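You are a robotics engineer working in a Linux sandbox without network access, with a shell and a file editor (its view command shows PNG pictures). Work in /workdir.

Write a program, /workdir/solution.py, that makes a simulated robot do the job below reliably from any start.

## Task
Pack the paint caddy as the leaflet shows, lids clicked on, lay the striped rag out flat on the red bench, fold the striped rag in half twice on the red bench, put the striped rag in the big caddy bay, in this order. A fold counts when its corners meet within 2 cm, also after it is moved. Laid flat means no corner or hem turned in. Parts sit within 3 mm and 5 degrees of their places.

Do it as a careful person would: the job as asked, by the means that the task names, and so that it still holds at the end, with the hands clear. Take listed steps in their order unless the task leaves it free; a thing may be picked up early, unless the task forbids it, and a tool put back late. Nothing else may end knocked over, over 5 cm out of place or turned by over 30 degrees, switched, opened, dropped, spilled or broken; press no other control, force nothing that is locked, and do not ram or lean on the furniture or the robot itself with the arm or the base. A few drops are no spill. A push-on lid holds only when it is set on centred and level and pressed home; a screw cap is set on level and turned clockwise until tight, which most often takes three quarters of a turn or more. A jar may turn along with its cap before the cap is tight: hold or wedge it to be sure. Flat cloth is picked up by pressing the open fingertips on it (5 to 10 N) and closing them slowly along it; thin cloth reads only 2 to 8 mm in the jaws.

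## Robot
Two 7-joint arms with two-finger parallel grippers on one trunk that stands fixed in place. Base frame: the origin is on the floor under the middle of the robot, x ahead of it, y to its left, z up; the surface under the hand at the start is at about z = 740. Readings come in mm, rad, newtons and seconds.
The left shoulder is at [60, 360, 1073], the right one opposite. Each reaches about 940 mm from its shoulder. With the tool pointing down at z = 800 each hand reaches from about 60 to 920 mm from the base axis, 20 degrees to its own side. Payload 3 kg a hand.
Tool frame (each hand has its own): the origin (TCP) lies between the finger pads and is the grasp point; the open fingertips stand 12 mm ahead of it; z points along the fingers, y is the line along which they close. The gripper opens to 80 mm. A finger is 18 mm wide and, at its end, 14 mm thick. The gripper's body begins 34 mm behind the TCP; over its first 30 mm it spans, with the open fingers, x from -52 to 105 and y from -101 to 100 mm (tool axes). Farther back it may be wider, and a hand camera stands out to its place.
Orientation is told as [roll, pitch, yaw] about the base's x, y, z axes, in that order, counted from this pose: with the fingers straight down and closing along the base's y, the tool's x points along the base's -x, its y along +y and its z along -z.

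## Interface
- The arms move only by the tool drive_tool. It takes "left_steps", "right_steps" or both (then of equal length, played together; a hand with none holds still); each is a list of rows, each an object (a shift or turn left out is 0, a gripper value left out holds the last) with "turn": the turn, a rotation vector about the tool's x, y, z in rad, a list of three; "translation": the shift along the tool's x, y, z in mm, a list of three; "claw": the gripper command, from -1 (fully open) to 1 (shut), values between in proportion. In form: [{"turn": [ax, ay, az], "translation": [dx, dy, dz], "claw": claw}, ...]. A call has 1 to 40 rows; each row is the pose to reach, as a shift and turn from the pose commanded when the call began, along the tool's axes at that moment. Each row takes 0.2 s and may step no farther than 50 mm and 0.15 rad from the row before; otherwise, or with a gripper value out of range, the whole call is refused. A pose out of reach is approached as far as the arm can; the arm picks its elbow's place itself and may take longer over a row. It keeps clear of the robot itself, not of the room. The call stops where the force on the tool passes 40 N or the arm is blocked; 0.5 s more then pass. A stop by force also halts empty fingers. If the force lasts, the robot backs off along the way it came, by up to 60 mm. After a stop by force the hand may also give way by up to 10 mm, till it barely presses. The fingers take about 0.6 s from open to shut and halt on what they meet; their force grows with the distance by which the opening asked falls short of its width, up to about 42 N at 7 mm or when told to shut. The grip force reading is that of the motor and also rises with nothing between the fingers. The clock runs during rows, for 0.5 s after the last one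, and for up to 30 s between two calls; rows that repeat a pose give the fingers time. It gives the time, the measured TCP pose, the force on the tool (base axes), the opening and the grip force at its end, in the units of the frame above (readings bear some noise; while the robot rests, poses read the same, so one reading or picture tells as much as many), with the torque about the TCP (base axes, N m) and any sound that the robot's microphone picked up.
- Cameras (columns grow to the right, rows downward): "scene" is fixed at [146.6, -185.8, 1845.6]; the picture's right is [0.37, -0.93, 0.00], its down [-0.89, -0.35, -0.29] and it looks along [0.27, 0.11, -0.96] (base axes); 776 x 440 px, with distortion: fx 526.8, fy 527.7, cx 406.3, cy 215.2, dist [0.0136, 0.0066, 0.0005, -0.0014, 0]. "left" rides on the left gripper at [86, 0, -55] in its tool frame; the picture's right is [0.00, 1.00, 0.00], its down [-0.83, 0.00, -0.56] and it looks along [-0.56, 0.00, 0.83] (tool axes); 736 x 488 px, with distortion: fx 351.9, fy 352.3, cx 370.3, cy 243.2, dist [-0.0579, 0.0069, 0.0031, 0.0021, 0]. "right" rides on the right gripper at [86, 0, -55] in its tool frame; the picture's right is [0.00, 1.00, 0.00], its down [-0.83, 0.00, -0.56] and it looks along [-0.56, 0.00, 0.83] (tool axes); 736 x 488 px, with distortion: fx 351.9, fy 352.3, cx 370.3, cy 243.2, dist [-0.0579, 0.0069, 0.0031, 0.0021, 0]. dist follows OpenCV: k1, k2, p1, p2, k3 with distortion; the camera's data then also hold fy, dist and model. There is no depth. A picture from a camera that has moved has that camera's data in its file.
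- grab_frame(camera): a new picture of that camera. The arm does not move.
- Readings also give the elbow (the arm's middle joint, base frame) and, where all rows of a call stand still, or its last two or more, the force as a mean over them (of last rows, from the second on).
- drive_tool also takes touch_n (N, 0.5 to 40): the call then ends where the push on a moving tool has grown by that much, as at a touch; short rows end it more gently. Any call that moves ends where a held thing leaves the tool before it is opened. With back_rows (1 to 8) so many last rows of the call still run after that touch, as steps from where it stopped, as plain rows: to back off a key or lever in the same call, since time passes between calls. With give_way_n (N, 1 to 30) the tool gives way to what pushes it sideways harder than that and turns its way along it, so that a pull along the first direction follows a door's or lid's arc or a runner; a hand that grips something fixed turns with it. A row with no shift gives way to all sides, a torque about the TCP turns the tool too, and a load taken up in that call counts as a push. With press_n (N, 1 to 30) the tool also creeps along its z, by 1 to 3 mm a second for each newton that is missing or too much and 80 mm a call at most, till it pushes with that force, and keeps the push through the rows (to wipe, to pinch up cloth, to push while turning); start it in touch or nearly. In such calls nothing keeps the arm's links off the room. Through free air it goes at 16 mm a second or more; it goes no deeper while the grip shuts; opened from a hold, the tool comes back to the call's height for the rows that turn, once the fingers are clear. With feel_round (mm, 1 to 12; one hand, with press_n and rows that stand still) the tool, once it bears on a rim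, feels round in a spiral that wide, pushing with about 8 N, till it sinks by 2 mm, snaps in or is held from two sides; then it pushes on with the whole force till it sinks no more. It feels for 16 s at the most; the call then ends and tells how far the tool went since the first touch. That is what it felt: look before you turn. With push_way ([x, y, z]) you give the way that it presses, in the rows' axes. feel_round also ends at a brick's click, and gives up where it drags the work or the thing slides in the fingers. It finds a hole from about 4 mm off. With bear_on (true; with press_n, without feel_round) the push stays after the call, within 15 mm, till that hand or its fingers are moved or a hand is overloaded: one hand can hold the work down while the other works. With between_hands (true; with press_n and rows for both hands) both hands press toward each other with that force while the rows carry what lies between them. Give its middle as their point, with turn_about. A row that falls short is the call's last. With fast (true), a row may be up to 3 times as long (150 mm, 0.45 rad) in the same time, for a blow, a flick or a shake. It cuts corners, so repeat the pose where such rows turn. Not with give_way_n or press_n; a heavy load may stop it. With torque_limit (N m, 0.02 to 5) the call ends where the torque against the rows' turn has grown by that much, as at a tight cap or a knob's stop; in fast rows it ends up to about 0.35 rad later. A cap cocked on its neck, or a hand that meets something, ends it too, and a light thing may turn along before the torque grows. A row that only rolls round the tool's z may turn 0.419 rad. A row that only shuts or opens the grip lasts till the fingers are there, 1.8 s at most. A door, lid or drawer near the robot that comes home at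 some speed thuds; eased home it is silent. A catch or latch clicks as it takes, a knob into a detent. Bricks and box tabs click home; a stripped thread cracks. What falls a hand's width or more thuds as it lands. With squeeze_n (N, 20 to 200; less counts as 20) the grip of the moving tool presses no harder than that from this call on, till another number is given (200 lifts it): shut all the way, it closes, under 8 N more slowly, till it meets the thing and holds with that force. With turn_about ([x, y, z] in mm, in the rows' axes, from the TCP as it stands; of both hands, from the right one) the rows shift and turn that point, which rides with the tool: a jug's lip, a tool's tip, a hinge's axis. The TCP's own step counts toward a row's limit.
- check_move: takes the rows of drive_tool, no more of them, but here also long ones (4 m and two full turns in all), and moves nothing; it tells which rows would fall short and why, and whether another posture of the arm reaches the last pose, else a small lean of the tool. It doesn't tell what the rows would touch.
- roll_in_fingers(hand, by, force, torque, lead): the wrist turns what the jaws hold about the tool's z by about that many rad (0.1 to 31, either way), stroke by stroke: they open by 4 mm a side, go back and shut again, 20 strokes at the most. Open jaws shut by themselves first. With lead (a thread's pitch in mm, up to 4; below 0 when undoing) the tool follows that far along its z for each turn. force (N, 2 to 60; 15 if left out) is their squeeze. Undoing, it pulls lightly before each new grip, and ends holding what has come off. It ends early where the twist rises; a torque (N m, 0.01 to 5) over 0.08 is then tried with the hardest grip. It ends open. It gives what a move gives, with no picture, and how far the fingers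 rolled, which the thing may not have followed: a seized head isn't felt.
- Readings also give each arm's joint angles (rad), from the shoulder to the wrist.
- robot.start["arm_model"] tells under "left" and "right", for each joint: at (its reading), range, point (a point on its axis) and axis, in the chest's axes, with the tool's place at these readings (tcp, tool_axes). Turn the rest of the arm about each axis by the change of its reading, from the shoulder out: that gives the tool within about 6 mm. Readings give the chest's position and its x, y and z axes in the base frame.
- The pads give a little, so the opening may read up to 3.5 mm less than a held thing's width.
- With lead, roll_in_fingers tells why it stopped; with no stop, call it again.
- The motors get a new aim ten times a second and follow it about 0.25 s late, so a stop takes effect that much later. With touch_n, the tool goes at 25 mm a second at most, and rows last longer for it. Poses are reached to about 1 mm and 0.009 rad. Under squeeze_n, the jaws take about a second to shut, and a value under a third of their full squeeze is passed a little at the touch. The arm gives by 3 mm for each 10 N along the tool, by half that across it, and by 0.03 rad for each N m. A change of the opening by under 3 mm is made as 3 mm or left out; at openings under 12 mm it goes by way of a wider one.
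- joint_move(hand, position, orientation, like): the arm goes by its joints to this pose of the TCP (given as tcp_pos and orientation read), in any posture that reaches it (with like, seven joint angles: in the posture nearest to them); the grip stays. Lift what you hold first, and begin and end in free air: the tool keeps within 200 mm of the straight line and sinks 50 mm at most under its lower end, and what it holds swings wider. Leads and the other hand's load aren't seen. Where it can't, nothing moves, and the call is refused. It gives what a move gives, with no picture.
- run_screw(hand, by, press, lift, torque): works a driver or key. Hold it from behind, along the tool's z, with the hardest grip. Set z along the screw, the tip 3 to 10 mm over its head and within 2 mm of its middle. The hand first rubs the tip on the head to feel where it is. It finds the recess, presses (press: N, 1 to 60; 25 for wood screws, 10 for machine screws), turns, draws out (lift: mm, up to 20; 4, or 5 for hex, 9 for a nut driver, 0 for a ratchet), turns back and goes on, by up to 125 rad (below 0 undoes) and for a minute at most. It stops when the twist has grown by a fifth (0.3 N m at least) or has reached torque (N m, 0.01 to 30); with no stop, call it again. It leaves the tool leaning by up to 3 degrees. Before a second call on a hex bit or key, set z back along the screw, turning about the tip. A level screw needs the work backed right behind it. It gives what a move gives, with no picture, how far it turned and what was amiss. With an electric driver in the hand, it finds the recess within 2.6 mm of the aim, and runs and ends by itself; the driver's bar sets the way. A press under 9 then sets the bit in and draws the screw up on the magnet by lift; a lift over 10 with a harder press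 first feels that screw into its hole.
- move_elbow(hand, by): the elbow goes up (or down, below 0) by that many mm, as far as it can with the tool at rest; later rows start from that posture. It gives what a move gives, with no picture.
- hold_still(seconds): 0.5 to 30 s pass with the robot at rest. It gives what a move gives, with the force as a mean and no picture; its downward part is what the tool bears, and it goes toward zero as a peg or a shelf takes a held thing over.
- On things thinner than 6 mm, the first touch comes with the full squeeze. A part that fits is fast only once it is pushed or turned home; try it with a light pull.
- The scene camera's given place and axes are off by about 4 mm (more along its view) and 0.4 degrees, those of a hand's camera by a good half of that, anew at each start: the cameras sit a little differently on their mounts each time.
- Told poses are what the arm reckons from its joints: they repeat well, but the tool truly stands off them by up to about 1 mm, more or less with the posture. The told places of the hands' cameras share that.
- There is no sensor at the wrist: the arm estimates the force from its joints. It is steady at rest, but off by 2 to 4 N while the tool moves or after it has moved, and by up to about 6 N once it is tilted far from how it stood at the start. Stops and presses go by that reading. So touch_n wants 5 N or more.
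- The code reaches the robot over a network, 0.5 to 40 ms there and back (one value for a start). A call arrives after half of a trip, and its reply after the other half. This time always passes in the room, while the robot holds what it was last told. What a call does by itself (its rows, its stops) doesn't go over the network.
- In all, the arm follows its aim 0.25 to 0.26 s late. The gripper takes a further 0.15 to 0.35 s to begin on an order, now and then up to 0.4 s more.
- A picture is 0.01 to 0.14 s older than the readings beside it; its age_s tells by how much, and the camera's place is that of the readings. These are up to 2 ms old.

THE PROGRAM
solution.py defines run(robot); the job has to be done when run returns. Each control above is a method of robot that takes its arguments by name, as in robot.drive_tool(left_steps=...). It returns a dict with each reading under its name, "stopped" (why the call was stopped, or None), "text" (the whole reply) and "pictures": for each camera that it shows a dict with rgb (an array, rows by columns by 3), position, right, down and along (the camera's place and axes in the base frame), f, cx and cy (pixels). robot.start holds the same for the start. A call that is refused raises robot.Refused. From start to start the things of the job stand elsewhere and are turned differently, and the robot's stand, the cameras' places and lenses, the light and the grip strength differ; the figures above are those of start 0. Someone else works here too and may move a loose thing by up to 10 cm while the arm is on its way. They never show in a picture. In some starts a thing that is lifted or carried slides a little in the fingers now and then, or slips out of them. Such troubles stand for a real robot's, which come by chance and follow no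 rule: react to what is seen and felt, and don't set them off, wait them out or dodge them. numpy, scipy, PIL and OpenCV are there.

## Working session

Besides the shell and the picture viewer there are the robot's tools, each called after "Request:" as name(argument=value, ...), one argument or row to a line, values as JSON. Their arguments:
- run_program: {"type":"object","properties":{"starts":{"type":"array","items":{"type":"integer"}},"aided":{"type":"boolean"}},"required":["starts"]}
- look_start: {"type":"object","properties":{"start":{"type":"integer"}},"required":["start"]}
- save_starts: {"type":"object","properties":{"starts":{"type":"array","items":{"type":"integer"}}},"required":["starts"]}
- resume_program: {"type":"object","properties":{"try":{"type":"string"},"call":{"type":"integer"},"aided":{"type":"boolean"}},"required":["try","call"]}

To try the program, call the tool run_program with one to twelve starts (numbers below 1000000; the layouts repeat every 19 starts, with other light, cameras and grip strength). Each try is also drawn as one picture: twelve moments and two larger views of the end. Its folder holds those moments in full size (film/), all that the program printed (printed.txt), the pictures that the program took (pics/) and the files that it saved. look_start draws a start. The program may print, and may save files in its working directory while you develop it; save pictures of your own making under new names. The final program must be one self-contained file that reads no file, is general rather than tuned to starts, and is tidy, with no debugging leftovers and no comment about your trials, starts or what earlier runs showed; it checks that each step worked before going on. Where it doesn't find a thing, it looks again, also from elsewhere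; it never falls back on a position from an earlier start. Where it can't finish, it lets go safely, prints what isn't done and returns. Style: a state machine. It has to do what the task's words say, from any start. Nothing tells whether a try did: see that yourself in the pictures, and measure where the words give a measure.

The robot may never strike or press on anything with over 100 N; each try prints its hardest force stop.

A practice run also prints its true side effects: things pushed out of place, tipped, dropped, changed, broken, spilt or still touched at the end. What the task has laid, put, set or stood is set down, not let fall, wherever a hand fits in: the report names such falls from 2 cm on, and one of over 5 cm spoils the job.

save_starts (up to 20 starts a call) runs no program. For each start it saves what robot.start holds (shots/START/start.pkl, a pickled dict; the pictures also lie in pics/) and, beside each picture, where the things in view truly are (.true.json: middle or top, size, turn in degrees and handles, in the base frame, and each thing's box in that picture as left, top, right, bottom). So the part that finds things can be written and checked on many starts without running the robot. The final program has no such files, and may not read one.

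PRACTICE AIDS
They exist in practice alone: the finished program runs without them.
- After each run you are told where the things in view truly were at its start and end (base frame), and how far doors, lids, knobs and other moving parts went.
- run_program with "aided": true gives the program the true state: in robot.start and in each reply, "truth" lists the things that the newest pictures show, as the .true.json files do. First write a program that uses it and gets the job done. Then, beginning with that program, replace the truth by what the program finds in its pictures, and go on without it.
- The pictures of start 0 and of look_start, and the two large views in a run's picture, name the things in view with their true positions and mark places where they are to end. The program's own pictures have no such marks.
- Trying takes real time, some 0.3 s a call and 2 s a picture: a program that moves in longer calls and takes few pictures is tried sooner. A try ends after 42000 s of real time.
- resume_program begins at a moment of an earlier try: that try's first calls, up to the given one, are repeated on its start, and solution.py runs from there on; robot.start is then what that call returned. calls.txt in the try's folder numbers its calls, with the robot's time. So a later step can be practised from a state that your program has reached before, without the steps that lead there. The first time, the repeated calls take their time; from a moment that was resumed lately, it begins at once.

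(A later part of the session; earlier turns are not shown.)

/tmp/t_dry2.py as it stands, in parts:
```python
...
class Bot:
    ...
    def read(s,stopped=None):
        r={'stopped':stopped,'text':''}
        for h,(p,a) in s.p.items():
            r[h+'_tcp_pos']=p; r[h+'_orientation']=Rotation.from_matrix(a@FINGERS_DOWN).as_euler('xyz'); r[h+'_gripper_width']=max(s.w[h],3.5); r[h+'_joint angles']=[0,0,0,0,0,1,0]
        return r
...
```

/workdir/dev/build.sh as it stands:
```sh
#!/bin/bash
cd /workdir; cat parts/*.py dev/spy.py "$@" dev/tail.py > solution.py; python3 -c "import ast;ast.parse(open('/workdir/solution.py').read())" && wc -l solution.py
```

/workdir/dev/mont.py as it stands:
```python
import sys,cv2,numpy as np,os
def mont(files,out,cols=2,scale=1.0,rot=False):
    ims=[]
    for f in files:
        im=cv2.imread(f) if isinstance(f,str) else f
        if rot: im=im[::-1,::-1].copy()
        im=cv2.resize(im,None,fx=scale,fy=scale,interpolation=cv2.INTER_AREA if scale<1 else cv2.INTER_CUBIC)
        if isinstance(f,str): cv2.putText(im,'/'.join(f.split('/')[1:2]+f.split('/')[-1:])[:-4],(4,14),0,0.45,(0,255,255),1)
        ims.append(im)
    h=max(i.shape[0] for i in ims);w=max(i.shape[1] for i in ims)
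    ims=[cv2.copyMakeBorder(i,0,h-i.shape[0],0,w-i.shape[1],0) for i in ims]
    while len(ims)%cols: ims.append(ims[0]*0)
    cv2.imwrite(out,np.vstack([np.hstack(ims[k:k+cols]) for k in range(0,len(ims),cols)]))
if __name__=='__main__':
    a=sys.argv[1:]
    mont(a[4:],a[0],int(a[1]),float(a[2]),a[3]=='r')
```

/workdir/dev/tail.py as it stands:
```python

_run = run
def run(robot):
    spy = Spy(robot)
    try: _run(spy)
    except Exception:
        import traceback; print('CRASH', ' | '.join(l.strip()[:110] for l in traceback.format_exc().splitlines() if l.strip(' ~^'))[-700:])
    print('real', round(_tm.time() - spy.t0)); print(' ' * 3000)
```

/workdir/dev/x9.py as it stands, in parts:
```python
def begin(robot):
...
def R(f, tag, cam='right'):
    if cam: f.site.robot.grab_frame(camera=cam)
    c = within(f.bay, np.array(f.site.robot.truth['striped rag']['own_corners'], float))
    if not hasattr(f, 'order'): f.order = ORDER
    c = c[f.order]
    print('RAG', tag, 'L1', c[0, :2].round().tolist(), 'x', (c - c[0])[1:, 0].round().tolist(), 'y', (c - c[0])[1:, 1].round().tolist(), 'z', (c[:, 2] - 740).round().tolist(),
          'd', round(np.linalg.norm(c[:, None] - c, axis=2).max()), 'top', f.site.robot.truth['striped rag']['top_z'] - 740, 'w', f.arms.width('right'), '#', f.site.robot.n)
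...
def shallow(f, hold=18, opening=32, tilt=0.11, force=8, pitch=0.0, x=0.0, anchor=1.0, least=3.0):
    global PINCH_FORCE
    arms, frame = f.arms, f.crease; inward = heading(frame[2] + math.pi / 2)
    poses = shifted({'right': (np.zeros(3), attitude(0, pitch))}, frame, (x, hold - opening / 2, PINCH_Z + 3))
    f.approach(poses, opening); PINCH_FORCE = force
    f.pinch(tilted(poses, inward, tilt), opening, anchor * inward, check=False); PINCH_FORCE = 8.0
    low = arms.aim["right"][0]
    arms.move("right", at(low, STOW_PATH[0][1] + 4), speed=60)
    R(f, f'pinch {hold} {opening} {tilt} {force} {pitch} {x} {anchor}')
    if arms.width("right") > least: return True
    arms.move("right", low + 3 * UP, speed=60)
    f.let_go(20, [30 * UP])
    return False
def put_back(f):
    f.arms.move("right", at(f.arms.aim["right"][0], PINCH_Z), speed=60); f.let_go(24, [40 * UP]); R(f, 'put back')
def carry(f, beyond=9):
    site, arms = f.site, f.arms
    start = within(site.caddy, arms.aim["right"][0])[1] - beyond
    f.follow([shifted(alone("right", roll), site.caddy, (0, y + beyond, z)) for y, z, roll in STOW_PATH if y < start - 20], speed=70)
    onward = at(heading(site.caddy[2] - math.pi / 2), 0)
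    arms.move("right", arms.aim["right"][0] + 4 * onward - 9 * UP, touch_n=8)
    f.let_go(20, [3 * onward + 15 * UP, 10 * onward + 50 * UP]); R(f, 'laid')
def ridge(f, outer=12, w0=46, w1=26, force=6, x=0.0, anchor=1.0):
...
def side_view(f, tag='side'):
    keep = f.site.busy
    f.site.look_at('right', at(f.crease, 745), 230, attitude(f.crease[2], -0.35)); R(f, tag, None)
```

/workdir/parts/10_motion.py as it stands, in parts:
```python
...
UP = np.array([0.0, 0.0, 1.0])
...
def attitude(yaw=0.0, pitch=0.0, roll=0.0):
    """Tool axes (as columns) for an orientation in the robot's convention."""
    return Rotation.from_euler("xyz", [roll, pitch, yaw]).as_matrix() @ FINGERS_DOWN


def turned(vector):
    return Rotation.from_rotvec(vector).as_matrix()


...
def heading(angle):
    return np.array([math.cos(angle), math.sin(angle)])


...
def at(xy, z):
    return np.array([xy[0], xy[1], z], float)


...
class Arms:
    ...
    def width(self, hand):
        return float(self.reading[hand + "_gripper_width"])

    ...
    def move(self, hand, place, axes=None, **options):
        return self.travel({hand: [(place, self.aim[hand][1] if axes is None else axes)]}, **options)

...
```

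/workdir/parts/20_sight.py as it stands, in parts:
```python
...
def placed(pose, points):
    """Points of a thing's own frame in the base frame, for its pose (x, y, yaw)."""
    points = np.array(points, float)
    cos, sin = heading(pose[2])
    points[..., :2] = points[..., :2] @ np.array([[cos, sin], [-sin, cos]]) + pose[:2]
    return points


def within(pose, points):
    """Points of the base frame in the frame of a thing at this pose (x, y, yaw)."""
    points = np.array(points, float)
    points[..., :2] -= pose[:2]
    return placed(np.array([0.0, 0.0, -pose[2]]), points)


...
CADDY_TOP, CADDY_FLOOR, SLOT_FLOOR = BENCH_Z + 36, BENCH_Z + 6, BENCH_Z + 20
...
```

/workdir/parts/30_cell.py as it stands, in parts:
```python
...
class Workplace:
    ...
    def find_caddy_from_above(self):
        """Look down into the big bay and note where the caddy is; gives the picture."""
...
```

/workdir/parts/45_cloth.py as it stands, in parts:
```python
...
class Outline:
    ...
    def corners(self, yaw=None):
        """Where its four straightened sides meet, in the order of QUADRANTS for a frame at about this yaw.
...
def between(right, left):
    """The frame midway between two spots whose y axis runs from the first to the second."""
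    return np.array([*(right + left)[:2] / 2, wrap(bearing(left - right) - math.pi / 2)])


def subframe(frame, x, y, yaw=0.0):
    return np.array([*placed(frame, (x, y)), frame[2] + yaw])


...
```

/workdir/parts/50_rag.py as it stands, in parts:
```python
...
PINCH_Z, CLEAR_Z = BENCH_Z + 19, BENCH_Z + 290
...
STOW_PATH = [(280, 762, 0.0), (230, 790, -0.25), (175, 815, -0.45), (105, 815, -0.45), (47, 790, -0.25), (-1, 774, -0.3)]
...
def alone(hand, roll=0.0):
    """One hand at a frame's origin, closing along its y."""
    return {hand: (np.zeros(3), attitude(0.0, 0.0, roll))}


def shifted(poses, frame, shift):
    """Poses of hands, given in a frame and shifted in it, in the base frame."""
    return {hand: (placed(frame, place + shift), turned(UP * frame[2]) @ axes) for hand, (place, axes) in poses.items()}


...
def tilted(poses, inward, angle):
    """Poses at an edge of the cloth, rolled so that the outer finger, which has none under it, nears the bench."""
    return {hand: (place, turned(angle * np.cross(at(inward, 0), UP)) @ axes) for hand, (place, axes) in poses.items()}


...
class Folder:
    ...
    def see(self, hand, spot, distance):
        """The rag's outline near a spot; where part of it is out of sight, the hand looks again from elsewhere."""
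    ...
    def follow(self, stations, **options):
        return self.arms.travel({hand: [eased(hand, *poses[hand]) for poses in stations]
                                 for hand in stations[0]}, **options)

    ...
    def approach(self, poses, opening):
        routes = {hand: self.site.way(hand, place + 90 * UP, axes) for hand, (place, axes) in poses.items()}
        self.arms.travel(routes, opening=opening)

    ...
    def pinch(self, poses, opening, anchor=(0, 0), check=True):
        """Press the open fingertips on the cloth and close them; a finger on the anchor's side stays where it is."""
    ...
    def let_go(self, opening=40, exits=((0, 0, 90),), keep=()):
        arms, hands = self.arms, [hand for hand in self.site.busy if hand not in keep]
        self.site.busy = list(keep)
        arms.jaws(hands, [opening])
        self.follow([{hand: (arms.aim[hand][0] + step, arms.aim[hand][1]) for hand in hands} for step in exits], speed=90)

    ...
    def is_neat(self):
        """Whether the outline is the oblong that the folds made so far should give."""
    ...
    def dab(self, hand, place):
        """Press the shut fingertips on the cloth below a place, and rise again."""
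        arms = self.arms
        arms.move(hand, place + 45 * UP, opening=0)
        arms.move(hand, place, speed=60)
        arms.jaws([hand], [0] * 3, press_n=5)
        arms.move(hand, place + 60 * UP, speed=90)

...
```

```bash
cd /workdir; grep -E "^(RAG|CRASH|real)|press_n" runs/044_start168/printed.txt | cut -c1-200 | head -30; ls runs/044_start168/pics | grep png | tr '\n' ' '; python3 dev/mont.py view/a.png 3 0.8 r $(ls runs/044_start168/pics/*right.png | tail -3)
```

```text
RAG before L1 [-457.0, 111.0] x [-3.0, -9.0, 2.0] y [-4.0, -7.0, -13.0] z [1.0, 1.0, 7.0, 13.0] d 18 top 21.0 w 0.0 # 3
RAG side L1 [-457.0, 111.0] x [-3.0, -9.0, 2.0] y [-4.0, -7.0, -13.0] z [1.0, 1.0, 7.0, 13.0] d 18 top 21.0 w 80.0 # 7
  #11 t=613.9 r=4.0 R3 [572.8, -88.6, 756.5] o[0.075, 0.25, 0.054] F[-0.6, -1.1, 2.6] w30.4 {'press_n': 8} 
  #12 t=617.2 r=14.2 R12 [572.9, -77.2, 756.6] o[0.089, 0.247, 0.052] F[-1.3, -4.5, 9.8] w0.0 {'press_n': 8} 
RAG pinch 20 30 0.08 8 0.25 0.0 1.0 L1 [-456.0, 111.0] x [-3.0, -8.0, 4.0] y [-3.0, -6.0, -12.0] z [1.0, 1.0, 7.0, 13.0] d 17 top 20.0 w 0.0 # 14
  #21 t=626.2 r=4.0 R3 [572.1, -88.1, 755.9] o[0.065, 0.244, 0.047] F[-0.4, -3.9, 15.5] w30.1 {'press_n': 16} 
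  #22 t=629.5 r=12.8 R12 [572.2, -76.2, 756.6] o[0.077, 0.25, 0.051] F[0.9, -4.7, 15.1] w7.8 {'press_n': 16} 
RAG pinch 20 30 0.07 16 0.25 0.0 1.0 L1 [-450.0, 113.0] x [-3.0, -7.0, 7.0] y [-4.0, -7.0, -12.0] z [1.0, 1.0, 7.0, 13.0] d 18 top 23.0 w 6.5 # 24
real 69
465_left.png 468_left.png 470_right.png 472_right.png 479_right.png 489_right.png 
```

View /workdir/view/a.png

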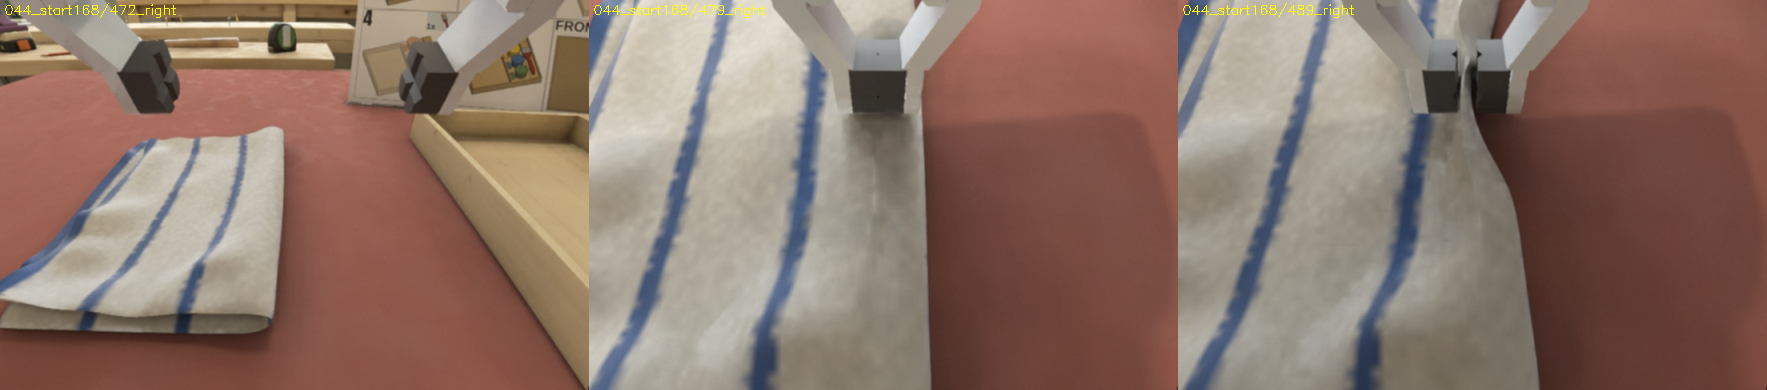

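```bash
cd /workdir; python3 - <<'EOF'
s=open('dev/x9.py').read()
s=s.replace("def carry(f, beyond=9):","def carry(f, beyond=9, pitch=0.0):").replace('shifted(alone("right", roll), site.caddy','shifted({"right": (np.zeros(3), attitude(0, pitch, roll))}, site.caddy')
open('dev/x9.py','w').write(s)
EOF
cat > dev/e11.py <<'EOF'
def run(robot):
    site, f, arms = begin(robot)
    for kw in (dict(hold=20, opening=30, tilt=0.07, pitch=0.25, force=16), dict(hold=22, opening=30, tilt=0.06, pitch=0.3, force=20)):
        if shallow(f, **kw): break
    else: return
    carry(f, 10, kw['pitch'])
    f.dab("right", at(placed(site.caddy, (0, 19)), CADDY_FLOOR + 21)); site.find_caddy_from_above(); R(f, 'bay', None)
EOF
dev/build.sh dev/site.py.txt dev/x9.py dev/e11.py; cat > dev/sh.sh <<'EOF'
#!/bin/bash
cd /workdir; r=$(ls -d runs/* | tail -1); echo $r; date; grep -E "^(RAG|CRASH|real|Setback)${1:+|$1}" $r/printed.txt | cut -c1-200 | head -50; python3 dev/mont.py view/a.png 3 0.8 r $(ls $r/pics/*right.png | tail -${2:-3})
EOF
chmod +x dev/sh.sh
```

```text
2641 solution.py
```

Request:
resume_program(
  try="042_start168",
  call=418,
  aided=true,
)

```text
start 168: the program ran to its end; ended at 619 s after 13 calls; force stops 0; side effects: pc rag is still touched; picture: runs/045_start168/film.png
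truly, at the start (base frame, mm): green sample pot middle [728.0, 128.0, 771.0], turned 36.0 degrees; blue sample pot middle [487.0, 106.0, 771.0], turned -89.0 degrees; yellow sample pot middle [514.0, 263.0, 771.0], turned -94.0 degrees; orange sample pot middle [611.0, 190.0, 771.0], turned 124.0 degrees; sash brush middle [615.0, -186.0, 748.0], turned -84.0 degrees; green pot lid middle [428.0, 211.0, 747.0], turned -63.0 degrees; blue pot lid middle [530.0, -100.0, 747.0], turned 18.0 degrees; yellow pot lid middle [624.0, 292.0, 747.0], turned 100.0 degrees; orange pot lid middle [432.0, -90.0, 747.0], turned 167.0 degrees; striped rag middle [699.0, 21.0, 758.0], its own corners [[577.0, 34.0, 741.0], [664.0, 85.0, 741.0], [828.0, 89.0, 741.0], [697.0, 5.0, 786.0]], 22% lying open; red bench top [720.0, -125.0, 740.0], turned -90.0 degrees; big caddy bay top [565.0, -331.0, 746.0], turned -90.0 degrees; paint caddy middle [565.0, -400.0, 758.0], turned -90.0 degrees
truly, at the end (base frame, mm): striped rag middle [571.0, -14.0, 744.0], its own corners [[670.0, 65.0, 747.0], [673.0, 60.0, 741.0], [677.0, 57.0, 741.0], [664.0, 53.0, 753.0]], 27% lying open; big caddy bay top [566.0, -329.0, 746.0], turned -90.0 degrees; paint caddy middle [565.0, -398.0, 758.0], turned -90.0 degrees; leaflet middle [885.0, -395.0, 873.0], turned -99.0 degrees
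```

```bash
cd /workdir; dev/sh.sh press_n
```

```text
runs/045_start168
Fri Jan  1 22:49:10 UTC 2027
RAG before L1 [-457.0, 111.0] x [-3.0, -9.0, 2.0] y [-4.0, -7.0, -13.0] z [1.0, 1.0, 7.0, 13.0] d 18 top 21.0 w 0.0 # 3
  #9 t=613.7 r=3.4 R3 [572.9, -89.4, 755.7] o[0.066, 0.243, 0.048] F[-0.8, -0.6, 15.4] w30.1 {'press_n': 16} 
  #10 t=617.0 r=9.8 R12 [573.4, -77.8, 756.4] o[0.079, 0.245, 0.054] F[0.3, -4.9, 15.0] w0.0 {'press_n': 16} 
RAG pinch 20 30 0.07 16 0.25 0.0 1.0 L1 [-455.0, 112.0] x [-3.0, -8.0, 4.0] y [-4.0, -7.0, -13.0] z [1.0, 1.0, 7.0, 13.0] d 18 top 21.0 w 0.0 # 12
CRASH Traceback (most recent call last): | File "solution.py", line 2638, in run | try: _run(spy) | File "solution.py", line 2630, in run | if shallow(f, **kw): break | File "solution.py", line 2603, 
real 30
```

```bash
cd /workdir; grep -E "^CRASH|#1[0-9]" runs/045_start168/printed.txt | cut -c1-700 | tail -6; grep -E "^  #(2[0-3]|1[0-9]) " runs/044_start168/printed.txt | cut -c1-160
```

```text
  #10 t=617.0 r=9.8 R12 [573.4, -77.8, 756.4] o[0.079, 0.245, 0.054] F[0.3, -4.9, 15.0] w0.0 {'press_n': 16} 
  #11 t=618.1 r=2.9 R3 [570.1, -77.1, 758.2] o[0.079, 0.255, 0.056] F[-0.2, -0.1, 2.9] w0.0  
  #12 pic right
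  #13 t=619.1 r=2.5 R1 [573.5, -77.4, 759.8] o[0.079, 0.255, 0.056] F[-0.7, -0.3, -0.1] w0.0  ['stopped in row 1 (right hand): the held thing left the tool; the commanded pose is now the measured one']
CRASH Traceback (most recent call last): | File "solution.py", line 2638, in run | try: _run(spy) | File "solution.py", line 2630, in run | if shallow(f, **kw): break | File "solution.py", line 2603, in shallow | arms.move("right", low + 3 * UP, speed=60) | File "solution.py", line 231, in move | return self.travel({hand: [(place, self.aim[hand][1] if axes is None else axes)]}, **options) | File "solution.py", line 228, in travel | return self.play(rows, **options) | File "solution.py", line 175, in play | raise Setback(f"the move was stopped ({stopped})") | <run_path>.Setback: the move was stopped (stopped in row 1 (right hand): the held thing left the tool; the com
  #10 t=612.8 r=3.5 R2 [574.2, -89.7, 761.2] o[0.075, 0.251, 0.054] F[-1.2, -1.4, 1.6] w30.4 {'touch_n': 10} 
  #11 t=613.9 r=4.0 R3 [572.8, -88.6, 756.5] o[0.075, 0.25, 0.054] F[-0.6, -1.1, 2.6] w30.4 {'press_n': 8} 
  #12 t=617.2 r=14.2 R12 [572.9, -77.2, 756.6] o[0.089, 0.247, 0.052] F[-1.3, -4.5, 9.8] w0.0 {'press_n': 8} 
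  #13 t=618.1 r=3.0 R2 [571.3, -76.9, 762.6] o[0.089, 0.251, 0.052] F[-0.8, 0.0, 2.1] w0.0  
  #14 pic right
  #15 t=619.1 r=3.3 R2 [571.5, -76.7, 757.4] o[0.089, 0.251, 0.052] F[-0.9, 0.1, 2.5] w0.0  
  #16 t=620.2 r=3.7 R1 [571.9, -76.2, 758.2] o[0.089, 0.25, 0.052] F[-1.2, 1.5, 5.2] w19.8  
  #17 t=621.5 r=3.4 R4 [571.1, -76.9, 786.3] o[0.089, 0.251, 0.052] F[-0.7, 0.0, 0.1] w20.1  
  #18 t=622.6 r=0.7 R3 [572.4, -87.8, 848.0] o[0.0, 0.255, 0.038] F[-1.0, 0.9, -0.3] w30.1  
  #19 t=623.7 r=0.7 R3 [572.5, -87.4, 780.4] o[0.069, 0.253, 0.05] F[-0.6, -0.7, 1.8] w30.1  
  #20 t=625.1 r=2.2 R2 [572.2, -88.4, 758.2] o[0.069, 0.253, 0.05] F[-0.4, -0.9, 1.4] w30.1 {'touch_n': 10} 
  #21 t=626.2 r=4.0 R3 [572.1, -88.1, 755.9] o[0.065, 0.244, 0.047] F[-0.4, -3.9, 15.5] w30.1 {'press_n': 16} 
  #22 t=629.5 r=12.8 R12 [572.2, -76.2, 756.6] o[0.077, 0.25, 0.051] F[0.9, -4.7, 15.1] w7.8 {'press_n': 16} 
  #23 t=630.4 r=3.4 R2 [569.6, -75.3, 759.8] o[0.077, 0.256, 0.052] F[0.9, -1.1, 4.4] w6.5  
```

```bash
cd /workdir; python3 - <<'EOF'
s=open('dev/x9.py').read()
s=s.replace('arms.move("right", at(low, STOW_PATH[0][1] + 4), speed=60)','arms.move("right", at(low, STOW_PATH[0][1] + 4 + 0.3 * force), speed=60)')
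s=s.replace('    arms.move("right", low + 3 * UP, speed=60)\n','    with contextlib.suppress(Setback): arms.move("right", low + 5 * UP, speed=60)\n')
open('dev/x9.py','w').write(s)
EOF
cat > dev/e11.py <<'EOF'
def run(robot):
    site, f, arms = begin(robot)
    ridge(f, 10, 48, 24)
    f.dab('right', at(placed(f.crease, (0, 62)), PINCH_Z + 2)); side_view(f)
    f.crease = subframe(f.crease, 0, 0)
    f.see("left", f.spot, 290); f.is_neat(); f.crease = subframe(between(f.corners[1], f.corners[2]), 0, 0, math.pi / 2); site.find_caddy_from_above()
    if not shallow(f): return
    carry(f)
    f.dab("right", at(placed(site.caddy, (0, 19)), CADDY_FLOOR + 21)); site.find_caddy_from_above(); R(f, 'bay', None)
EOF
dev/build.sh dev/site.py.txt dev/x9.py dev/e11.py
```

```text
2643 solution.py
```

Request:
resume_program(
  try="042_start168",
  call=418,
  aided=true,
)

```text
start 168: the program ran to its end; ended at 649 s after 33 calls; force stops 0; side effects: none; picture: runs/046_start168/film.png
truly, at the start (base frame, mm): green sample pot middle [728.0, 128.0, 771.0], turned 36.0 degrees; blue sample pot middle [487.0, 106.0, 771.0], turned -89.0 degrees; yellow sample pot middle [514.0, 263.0, 771.0], turned -94.0 degrees; orange sample pot middle [611.0, 190.0, 771.0], turned 124.0 degrees; sash brush middle [615.0, -186.0, 748.0], turned -84.0 degrees; green pot lid middle [428.0, 211.0, 747.0], turned -63.0 degrees; blue pot lid middle [530.0, -100.0, 747.0], turned 18.0 degrees; yellow pot lid middle [624.0, 292.0, 747.0], turned 100.0 degrees; orange pot lid middle [432.0, -90.0, 747.0], turned 167.0 degrees; striped rag middle [699.0, 21.0, 758.0], its own corners [[577.0, 34.0, 741.0], [664.0, 85.0, 741.0], [828.0, 89.0, 741.0], [697.0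, 5.0, 786.0]], 22% lying open; red bench top [720.0, -125.0, 740.0], turned -90.0 degrees; big caddy bay top [565.0, -331.0, 746.0], turned -90.0 degrees; paint caddy middle [565.0, -400.0, 758.0], turned -90.0 degrees
truly, at the end (base frame, mm): striped rag middle [572.0, -4.0, 744.0], its own corners [[670.0, 75.0, 747.0], [674.0, 70.0, 741.0], [677.0, 67.0, 741.0], [665.0, 60.0, 753.0]], 27% lying open; big caddy bay top [566.0, -329.0, 746.0], turned -90.0 degrees; paint caddy middle [565.0, -398.0, 758.0], turned -90.0 degrees; leaflet middle [885.0, -395.0, 873.0], turned -99.0 degrees
```

```bash
cd /workdir; dev/sh.sh press_n 9; sed -i 's/ 3 0.8 r/ 3 0.7 r/' dev/sh.sh
```

```text
runs/046_start168
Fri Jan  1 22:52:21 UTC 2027
RAG before L1 [-457.0, 111.0] x [-3.0, -9.0, 2.0] y [-4.0, -7.0, -13.0] z [1.0, 1.0, 7.0, 13.0] d 18 top 21.0 w 0.0 # 3
  #9 t=613.3 r=2.8 R3 [572.5, -47.2, 756.9] o[-0.003, 0.0, 0.033] F[0.0, 1.3, 2.0] w48.0 {'press_n': 6} 
  #10 t=616.2 r=9.3 R10 [573.0, -34.4, 755.8] o[0.0, -0.006, 0.033] F[1.1, -1.9, 4.7] w23.2 {'press_n': 6} 
RAG ridge L1 [-463.0, 112.0] x [-3.0, -9.0, 5.0] y [-3.0, -7.0, -13.0] z [1.0, 1.0, 7.0, 13.0] d 18 top 21.0 w 23.2 # 11
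RAG ridge left L1 [-464.0, 112.0] x [-3.0, -10.0, 5.0] y [-3.0, -6.0, -13.0] z [1.0, 1.0, 7.0, 13.0] d 18 top 21.0 w 22.9 # 13
  #16 t=622.0 r=3.1 R3 [571.2, -31.6, 756.0] o[-0.002, -0.002, 0.033] F[-0.4, -0.3, 3.2] w0.0 {'press_n': 5} 
RAG side L1 [-464.0, 112.0] x [-3.0, -10.0, 5.0] y [-3.0, -6.0, -13.0] z [1.0, 1.0, 7.0, 13.0] d 18 top 21.0 w 79.7 # 19
  #27 t=641.5 r=2.9 R3 [573.3, -82.5, 756.6] o[0.108, 0.0, 0.021] F[-0.2, -0.3, 2.3] w32.2 {'press_n': 8} 
  #28 t=644.9 r=10.5 R12 [573.6, -69.1, 755.0] o[0.114, 0.0, 0.012] F[-0.7, -1.7, 8.0] w0.0 {'press_n': 8} 
RAG pinch 18 32 0.11 8 0.0 0.0 1.0 L1 [-465.0, 112.0] x [-3.0, -8.0, 7.0] y [-3.0, -7.0, -12.0] z [1.0, 1.0, 7.0, 13.0] d 18 top 20.0 w 0.0 # 30
real 72
```

View /workdir/view/a.png

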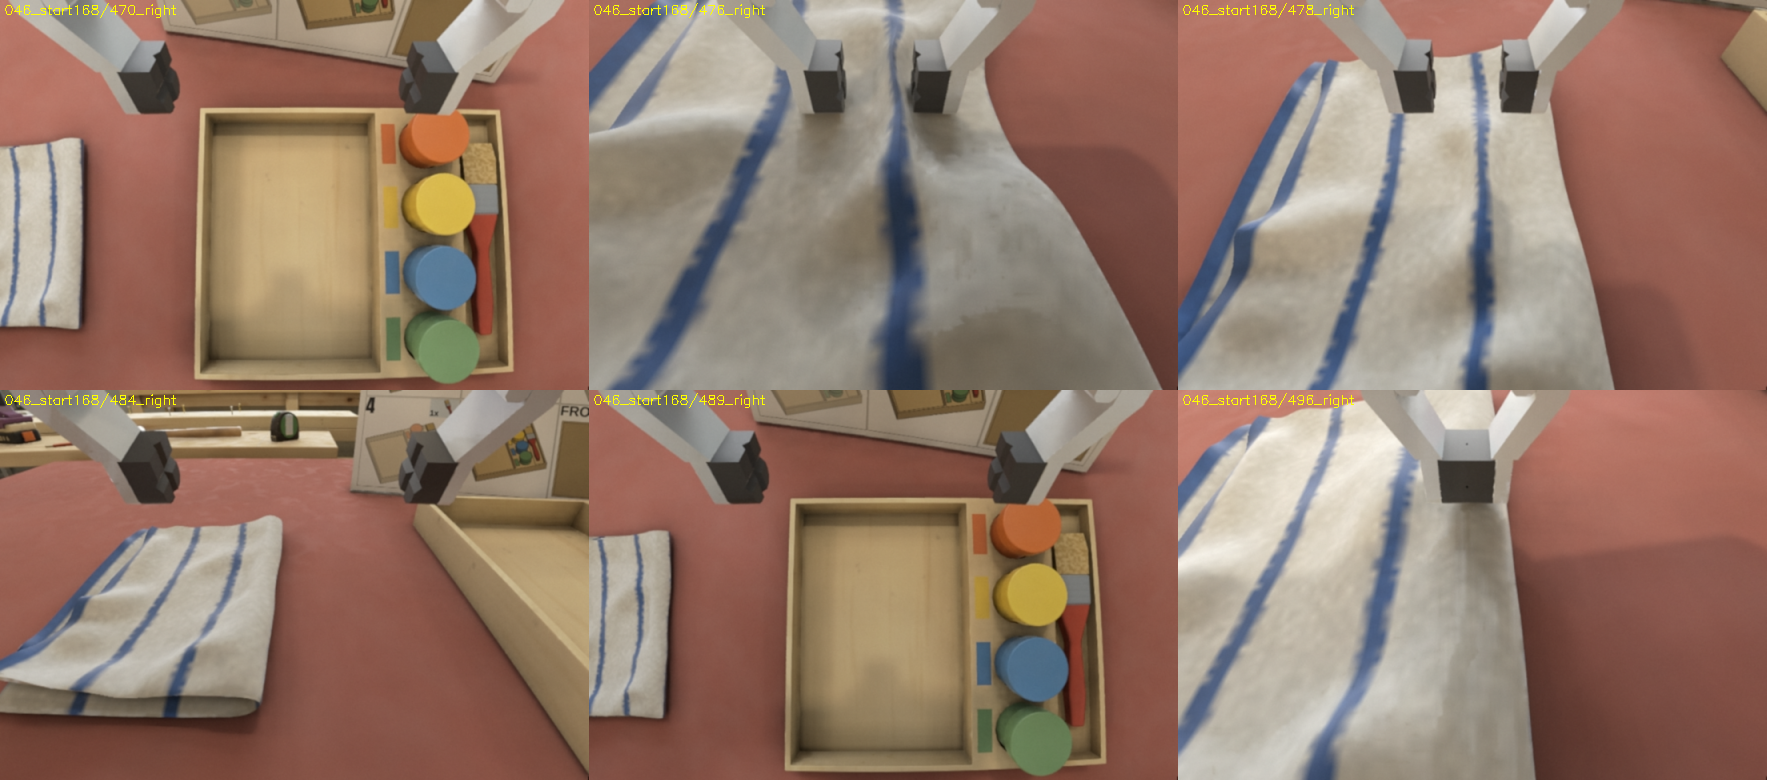

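```bash
cd /workdir; cat >> dev/x9.py <<'EOF'
def sideways(roll): return {'right': (np.zeros(3), turned([roll, 0, 0]) @ attitude(math.pi / 2))}
def along_pinch(f, inside=6, opening=44, x=0.0, roll=0.0):
    arms = f.arms
    poses = shifted(sideways(roll), f.crease, (x, inside, PINCH_Z + 3))
    f.approach(poses, opening); f.pinch(poses, opening, check=False); R(f, 'closed')
    arms.move("right", at(arms.aim["right"][0], STOW_PATH[0][1] + 6), speed=60); R(f, f'along {inside} {opening}')
    return arms.width('right') > 0.7
def carry2(f, beyond=6, opening=44):
    site, arms = f.site, f.arms
    start = within(site.caddy, arms.aim["right"][0])[1] - beyond
    path = [shifted(sideways(roll), site.caddy, (0, y + beyond, z)) for y, z, roll in STOW_PATH if y < start - 20]
    f.follow(path[:-2], speed=70); R(f, 'over')
    f.follow(path[-2:], speed=70); R(f, 'in')
    onward = at(heading(site.caddy[2] - math.pi / 2), 0)
    arms.move("right", arms.aim["right"][0] + 4 * onward - 9 * UP, touch_n=8)
    f.let_go(opening, [15 * UP, 50 * UP]); R(f, 'laid')
EOF
cat > dev/e11.py <<'EOF'
def run(robot):
    site, f, arms = begin(robot)
    if not along_pinch(f): return
    carry2(f)
    f.dab("right", at(placed(site.caddy, (0, 19)), CADDY_FLOOR + 21)); site.find_caddy_from_above(); R(f, 'bay', None)
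EOF
dev/build.sh dev/site.py.txt dev/x9.py dev/e11.py
```

```text
2655 solution.py
```

Request:
resume_program(
  try="042_start168",
  call=418,
  aided=true,
)

```text
start 168: the program ran to its end; ended at 646 s after 27 calls; force stops 0; side effects: none; picture: runs/047_start168/film.png
truly, at the start (base frame, mm): green sample pot middle [728.0, 128.0, 771.0], turned 36.0 degrees; blue sample pot middle [487.0, 106.0, 771.0], turned -89.0 degrees; yellow sample pot middle [514.0, 263.0, 771.0], turned -94.0 degrees; orange sample pot middle [611.0, 190.0, 771.0], turned 124.0 degrees; sash brush middle [615.0, -186.0, 748.0], turned -84.0 degrees; green pot lid middle [428.0, 211.0, 747.0], turned -63.0 degrees; blue pot lid middle [530.0, -100.0, 747.0], turned 18.0 degrees; yellow pot lid middle [624.0, 292.0, 747.0], turned 100.0 degrees; orange pot lid middle [432.0, -90.0, 747.0], turned 167.0 degrees; striped rag middle [699.0, 21.0, 758.0], its own corners [[577.0, 34.0, 741.0], [664.0, 85.0, 741.0], [828.0, 89.0, 741.0], [697.0, 5.0, 786.0]], 22% lying open; red bench top [720.0, -125.0, 740.0], turned -90.0 degrees; big caddy bay top [565.0, -331.0, 746.0], turned -90.0 degrees; paint caddy middle [565.0, -400.0, 758.0], turned -90.0 degrees
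truly, at the end (base frame, mm): green sample pot middle [465.0, -473.0, 777.0], turned 34.0 degrees; blue sample pot middle [531.0, -472.0, 777.0], turned -89.0 degrees; yellow sample pot middle [600.0, -474.0, 777.0], turned -98.0 degrees; orange sample pot middle [668.0, -474.0, 777.0], turned 124.0 degrees; sash brush middle [565.0, -536.0, 768.0], turned -90.0 degrees; green pot lid middle [465.0, -473.0, 806.0], turned -63.0 degrees; blue pot lid middle [531.0, -472.0, 806.0], turned 18.0 degrees; yellow pot lid middle [600.0, -474.0, 806.0], turned 100.0 degrees; orange pot lid middle [668.0, -474.0, 806.0], turned 167.0 degrees; striped rag middle [566.0, -326.0, 752.0], its own corners [[668.0, -244.0, 753.0], [669.0, -250.0, 747.0], [669.0, -264.0, 747.0], [653.0, -273.0, 760.0]], 25% lying open; big caddy bay top [566.0, -329.0, 746.0], turned -90.0 degrees; paint caddy middle [565.0, -398.0, 758.0], turned -90.0 degrees; leaflet middle [885.0, -395.0, 873.0], turned -99.0 degrees
```

```bash
cd /workdir; dev/sh.sh press_n 6
```

```text
runs/047_start168
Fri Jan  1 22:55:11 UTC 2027
RAG before L1 [-457.0, 111.0] x [-3.0, -9.0, 2.0] y [-4.0, -7.0, -13.0] z [1.0, 1.0, 7.0, 13.0] d 18 top 21.0 w 0.0 # 3
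  #9 t=614.1 r=3.4 R3 [574.2, -88.4, 756.0] o[0.003, 0.002, 1.606] F[-0.8, -1.6, 1.8] w44.0 {'press_n': 8.0} 
  #10 t=623.2 r=26.8 R12 [574.9, -88.0, 755.0] o[-0.002, -0.002, 1.599] F[-1.2, -1.8, 8.2] w8.1 {'press_n': 8.0} 
RAG closed L1 [-455.0, 112.0] x [-3.0, -8.0, 11.0] y [-4.0, -6.0, -14.0] z [1.0, 2.0, 8.0, 14.0] d 22 top 34.0 w 8.1 # 11
RAG along 6 44 L1 [-451.0, 111.0] x [-4.0, -10.0, 12.0] y [-3.0, -5.0, -17.0] z [1.0, 1.0, 7.0, 15.0] d 26 top 39.0 w 1.9 # 13
RAG over L1 [-232.0, 93.0] x [-5.0, -18.0, -8.0] y [-2.0, -6.0, -23.0] z [8.0, 1.0, 1.0, 27.0] d 34 top 77.0 w 1.9 # 15
RAG in L1 [-137.0, 103.0] x [-14.0, -20.0, 5.0] y [1.0, -0.0, -16.0] z [7.0, 7.0, 12.0, 20.0] d 31 top 33.0 w 1.9 # 17
RAG laid L1 [-134.0, 104.0] x [-15.0, -20.0, 9.0] y [-0.0, -1.0, -16.0] z [7.0, 7.0, 13.0, 20.0] d 33 top 32.0 w 44.3 # 21
  #24 t=640.8 r=4.5 R3 [565.4, -379.7, 764.7] o[0.0, 0.306, 1.567] F[-1.3, 2.0, 3.0] w0.0 {'press_n': 5} 
RAG bay L1 [-134.0, 104.0] x [-14.0, -20.0, 9.0] y [-0.0, -1.0, -16.0] z [7.0, 7.0, 13.0, 20.0] d 33 top 32.0 w 80.0 # 27
real 109
```

View /workdir/view/a.png

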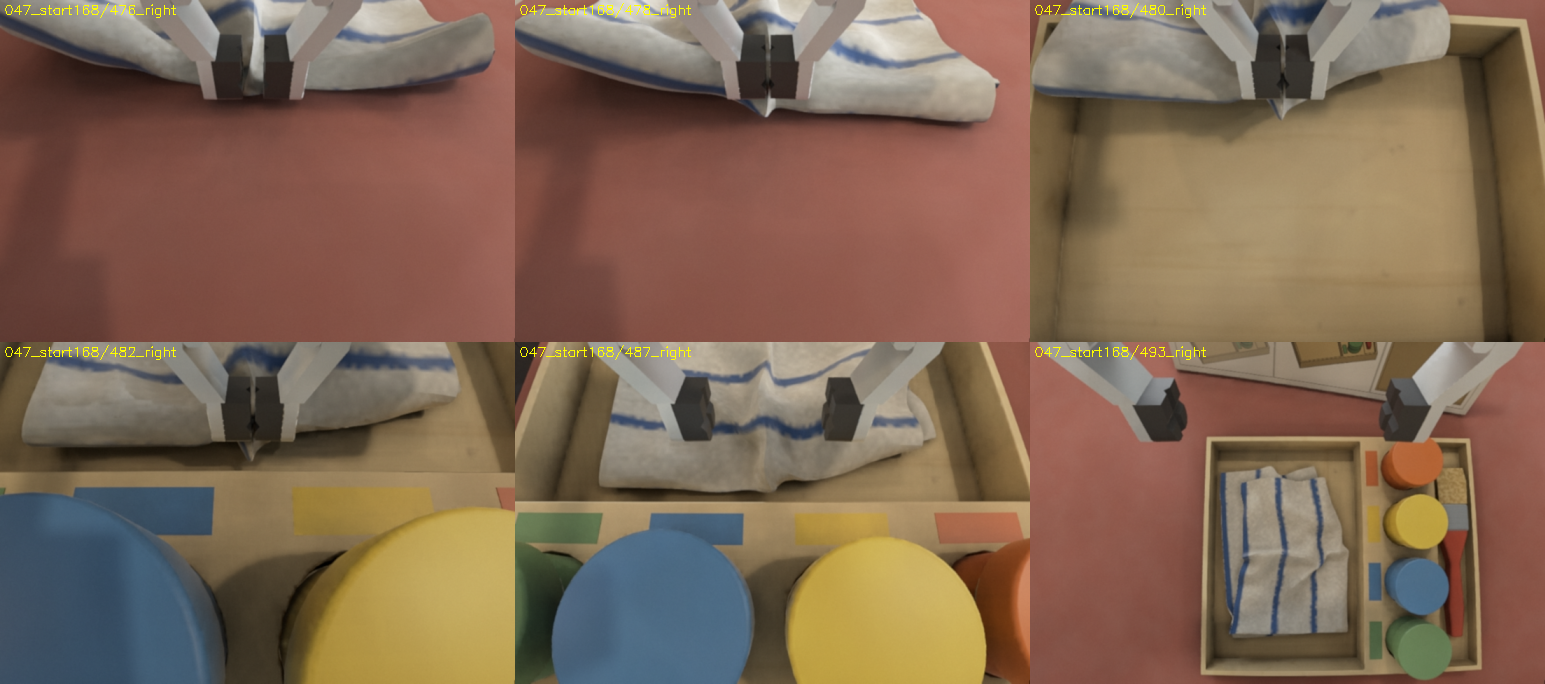

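```bash
cd /workdir; cat > dev/e11.py <<'EOF'
def run(robot):
    site, f, arms = begin(robot)
    for x in (-85, -45, 0):
        ok = shallow(f, x=x)
        if ok and x: put_back(f)
    if not ok: return
    carry(f)
    f.dab("right", at(placed(site.caddy, (0, 19)), CADDY_FLOOR + 21)); site.find_caddy_from_above(); R(f, 'bay', None)
EOF
dev/build.sh dev/site.py.txt dev/x9.py dev/e11.py
```

```text
2658 solution.py
```

Request:
resume_program(
  try="042_start168",
  call=418,
  aided=true,
)

```text
start 168: the program ran to its end; ended at 648 s after 37 calls; force stops 0; side effects: none; picture: runs/048_start168/film.png
truly, at the start (base frame, mm): green sample pot middle [728.0, 128.0, 771.0], turned 36.0 degrees; blue sample pot middle [487.0, 106.0, 771.0], turned -89.0 degrees; yellow sample pot middle [514.0, 263.0, 771.0], turned -94.0 degrees; orange sample pot middle [611.0, 190.0, 771.0], turned 124.0 degrees; sash brush middle [615.0, -186.0, 748.0], turned -84.0 degrees; green pot lid middle [428.0, 211.0, 747.0], turned -63.0 degrees; blue pot lid middle [530.0, -100.0, 747.0], turned 18.0 degrees; yellow pot lid middle [624.0, 292.0, 747.0], turned 100.0 degrees; orange pot lid middle [432.0, -90.0, 747.0], turned 167.0 degrees; striped rag middle [699.0, 21.0, 758.0], its own corners [[577.0, 34.0, 741.0], [664.0, 85.0, 741.0], [828.0, 89.0, 741.0], [697.0, 5.0, 786.0]], 22% lying open; red bench top [720.0, -125.0, 740.0], turned -90.0 degrees; big caddy bay top [565.0, -331.0, 746.0], turned -90.0 degrees; paint caddy middle [565.0, -400.0, 758.0], turned -90.0 degrees
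truly, at the end (base frame, mm): striped rag middle [564.0, -14.0, 745.0], its own corners [[663.0, 64.0, 748.0], [668.0, 58.0, 741.0], [671.0, 55.0, 741.0], [657.0, 52.0, 753.0]], 26% lying open; big caddy bay top [566.0, -329.0, 746.0], turned -90.0 degrees; paint caddy middle [565.0, -398.0, 758.0], turned -90.0 degrees; leaflet middle [885.0, -395.0, 873.0], turned -99.0 degrees
```

```bash
cd /workdir; dev/sh.sh "" 6
```

```text
runs/048_start168
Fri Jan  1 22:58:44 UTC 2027
RAG before L1 [-457.0, 111.0] x [-3.0, -9.0, 2.0] y [-4.0, -7.0, -13.0] z [1.0, 1.0, 7.0, 13.0] d 18 top 21.0 w 0.0 # 3
RAG pinch 18 32 0.11 8 0.0 -85 1.0 L1 [-454.0, 107.0] x [-3.0, -10.0, 2.0] y [-3.0, -7.0, -13.0] z [1.0, 1.0, 7.0, 13.0] d 18 top 25.0 w 4.7 # 12
RAG put back L1 [-454.0, 108.0] x [-3.0, -9.0, 2.0] y [-4.0, -7.0, -13.0] z [1.0, 1.0, 7.0, 13.0] d 18 top 21.0 w 23.6 # 16
RAG pinch 18 32 0.11 8 0.0 -45 1.0 L1 [-451.0, 106.0] x [-3.0, -10.0, 3.0] y [-3.0, -8.0, -15.0] z [1.0, 1.0, 8.0, 13.0] d 19 top 39.0 w 4.3 # 23
RAG put back L1 [-450.0, 108.0] x [-4.0, -11.0, 1.0] y [-3.0, -8.0, -14.0] z [1.0, 1.0, 7.0, 13.0] d 18 top 21.0 w 24.5 # 27
RAG pinch 18 32 0.11 8 0.0 0 1.0 L1 [-452.0, 106.0] x [-3.0, -8.0, 4.0] y [-3.0, -8.0, -15.0] z [1.0, 1.0, 8.0, 13.0] d 20 top 27.0 w 2.2 # 34
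real 157
```

View /workdir/view/a.png

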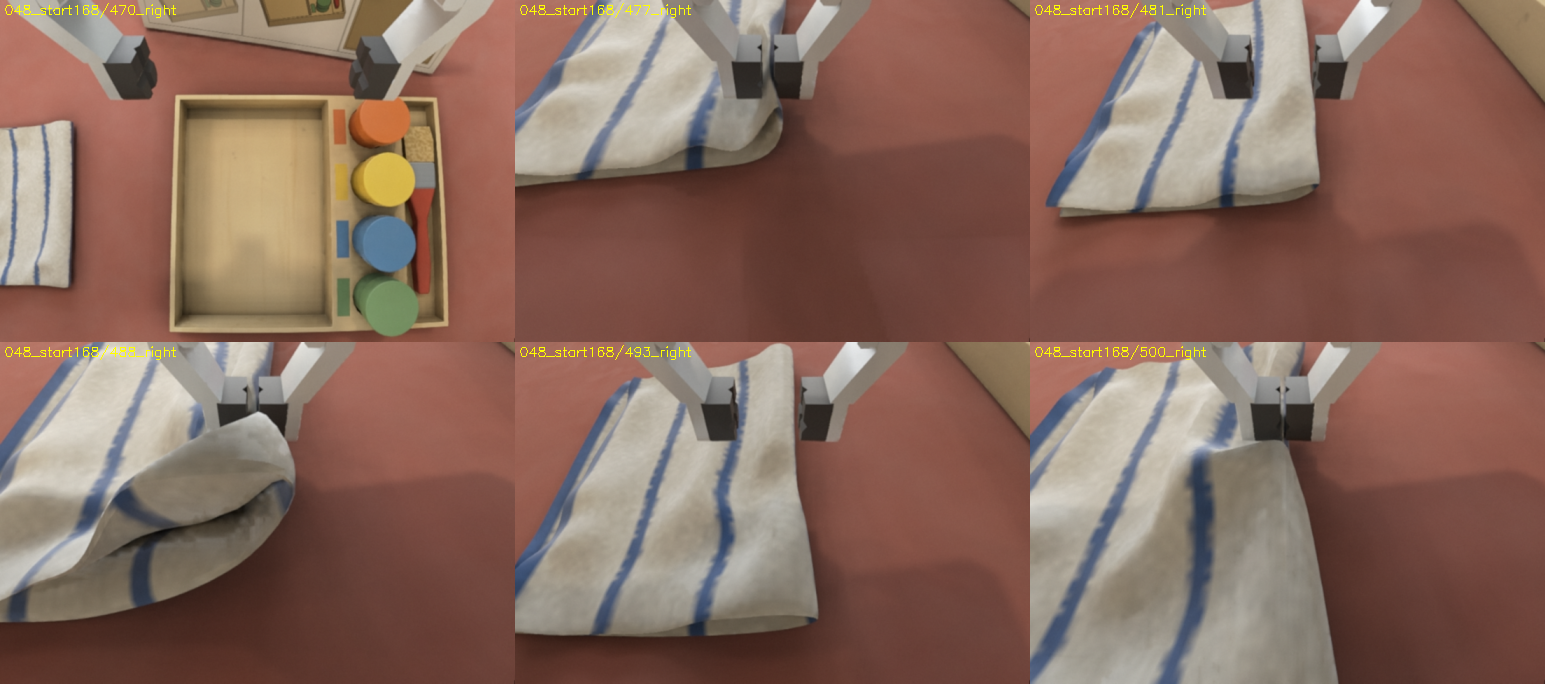

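```bash
cd /workdir; cat >> dev/x9.py <<'EOF'
def walk(f, xs, hold=18, opening=32, tilt=0.11):
    arms, frame = f.arms, f.crease; inward = heading(frame[2] + math.pi / 2)
    for k, x in enumerate(xs):
        poses = tilted(shifted(alone('right'), frame, (x, hold - opening / 2, PINCH_Z + 3)), inward, tilt)
        if not k: f.approach(poses, opening)
        f.pinch(poses, opening, inward, check=False)
        low = arms.aim["right"][0]
        arms.move("right", at(low, STOW_PATH[0][1] + 4), speed=60)
        R(f, f'walk {x}')
        if k < len(xs) - 1:
            if arms.width('right') > 3: hold = within(frame, low)[1] + arms.width('right') / 2 + 1
            f.let_go(20, [12 * UP])
    return arms.width('right') > 3
EOF
cat > dev/e11.py <<'EOF'
def run(robot):
    site, f, arms = begin(robot)
    if not walk(f, (-52, -26, 0)): return
    carry(f)
    f.dab("right", at(placed(site.caddy, (0, 19)), CADDY_FLOOR + 21)); site.find_caddy_from_above(); R(f, 'bay', None)
EOF
dev/build.sh dev/site.py.txt dev/x9.py dev/e11.py
```

```text
2668 solution.py
```

Request:
resume_program(
  try="042_start168",
  call=418,
  aided=true,
)

```text
start 168: the program ran to its end; ended at 638 s after 28 calls; force stops 0; side effects: pc rag is still touched; picture: runs/049_start168/film.png
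truly, at the start (base frame, mm): green sample pot middle [728.0, 128.0, 771.0], turned 36.0 degrees; blue sample pot middle [487.0, 106.0, 771.0], turned -89.0 degrees; yellow sample pot middle [514.0, 263.0, 771.0], turned -94.0 degrees; orange sample pot middle [611.0, 190.0, 771.0], turned 124.0 degrees; sash brush middle [615.0, -186.0, 748.0], turned -84.0 degrees; green pot lid middle [428.0, 211.0, 747.0], turned -63.0 degrees; blue pot lid middle [530.0, -100.0, 747.0], turned 18.0 degrees; yellow pot lid middle [624.0, 292.0, 747.0], turned 100.0 degrees; orange pot lid middle [432.0, -90.0, 747.0], turned 167.0 degrees; striped rag middle [699.0, 21.0, 758.0], its own corners [[577.0, 34.0, 741.0], [664.0, 85.0, 741.0], [828.0, 89.0, 741.0], [697.0, 5.0, 786.0]], 22% lying open; red bench top [720.0, -125.0, 740.0], turned -90.0 degrees; big caddy bay top [565.0, -331.0, 746.0], turned -90.0 degrees; paint caddy middle [565.0, -400.0, 758.0], turned -90.0 degrees
truly, at the end (base frame, mm): striped rag middle [572.0, -13.0, 744.0], its own corners [[671.0, 65.0, 748.0], [675.0, 60.0, 741.0], [679.0, 57.0, 741.0], [665.0, 52.0, 753.0]], 27% lying open; big caddy bay top [566.0, -329.0, 746.0], turned -90.0 degrees; paint caddy middle [565.0, -398.0, 758.0], turned -90.0 degrees; leaflet middle [885.0, -395.0, 873.0], turned -99.0 degrees
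```

```bash
cd /workdir; dev/sh.sh "" 6
```

```text
runs/049_start168
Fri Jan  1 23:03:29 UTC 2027
RAG before L1 [-457.0, 111.0] x [-3.0, -9.0, 2.0] y [-4.0, -7.0, -13.0] z [1.0, 1.0, 7.0, 13.0] d 18 top 21.0 w 0.0 # 3
RAG walk -52 L1 [-456.0, 111.0] x [-3.0, -9.0, 3.0] y [-3.0, -7.0, -13.0] z [1.0, 1.0, 7.0, 13.0] d 18 top 20.0 w 0.0 # 12
RAG walk -26 L1 [-456.0, 114.0] x [-3.0, -8.0, 5.0] y [-4.0, -8.0, -14.0] z [1.0, 1.0, 7.0, 13.0] d 19 top 20.0 w 0.0 # 20
RAG walk 0 L1 [-455.0, 114.0] x [-3.0, -8.0, 5.0] y [-4.0, -8.0, -14.0] z [1.0, 1.0, 8.0, 13.0] d 19 top 20.0 w 0.0 # 28
real 142
```

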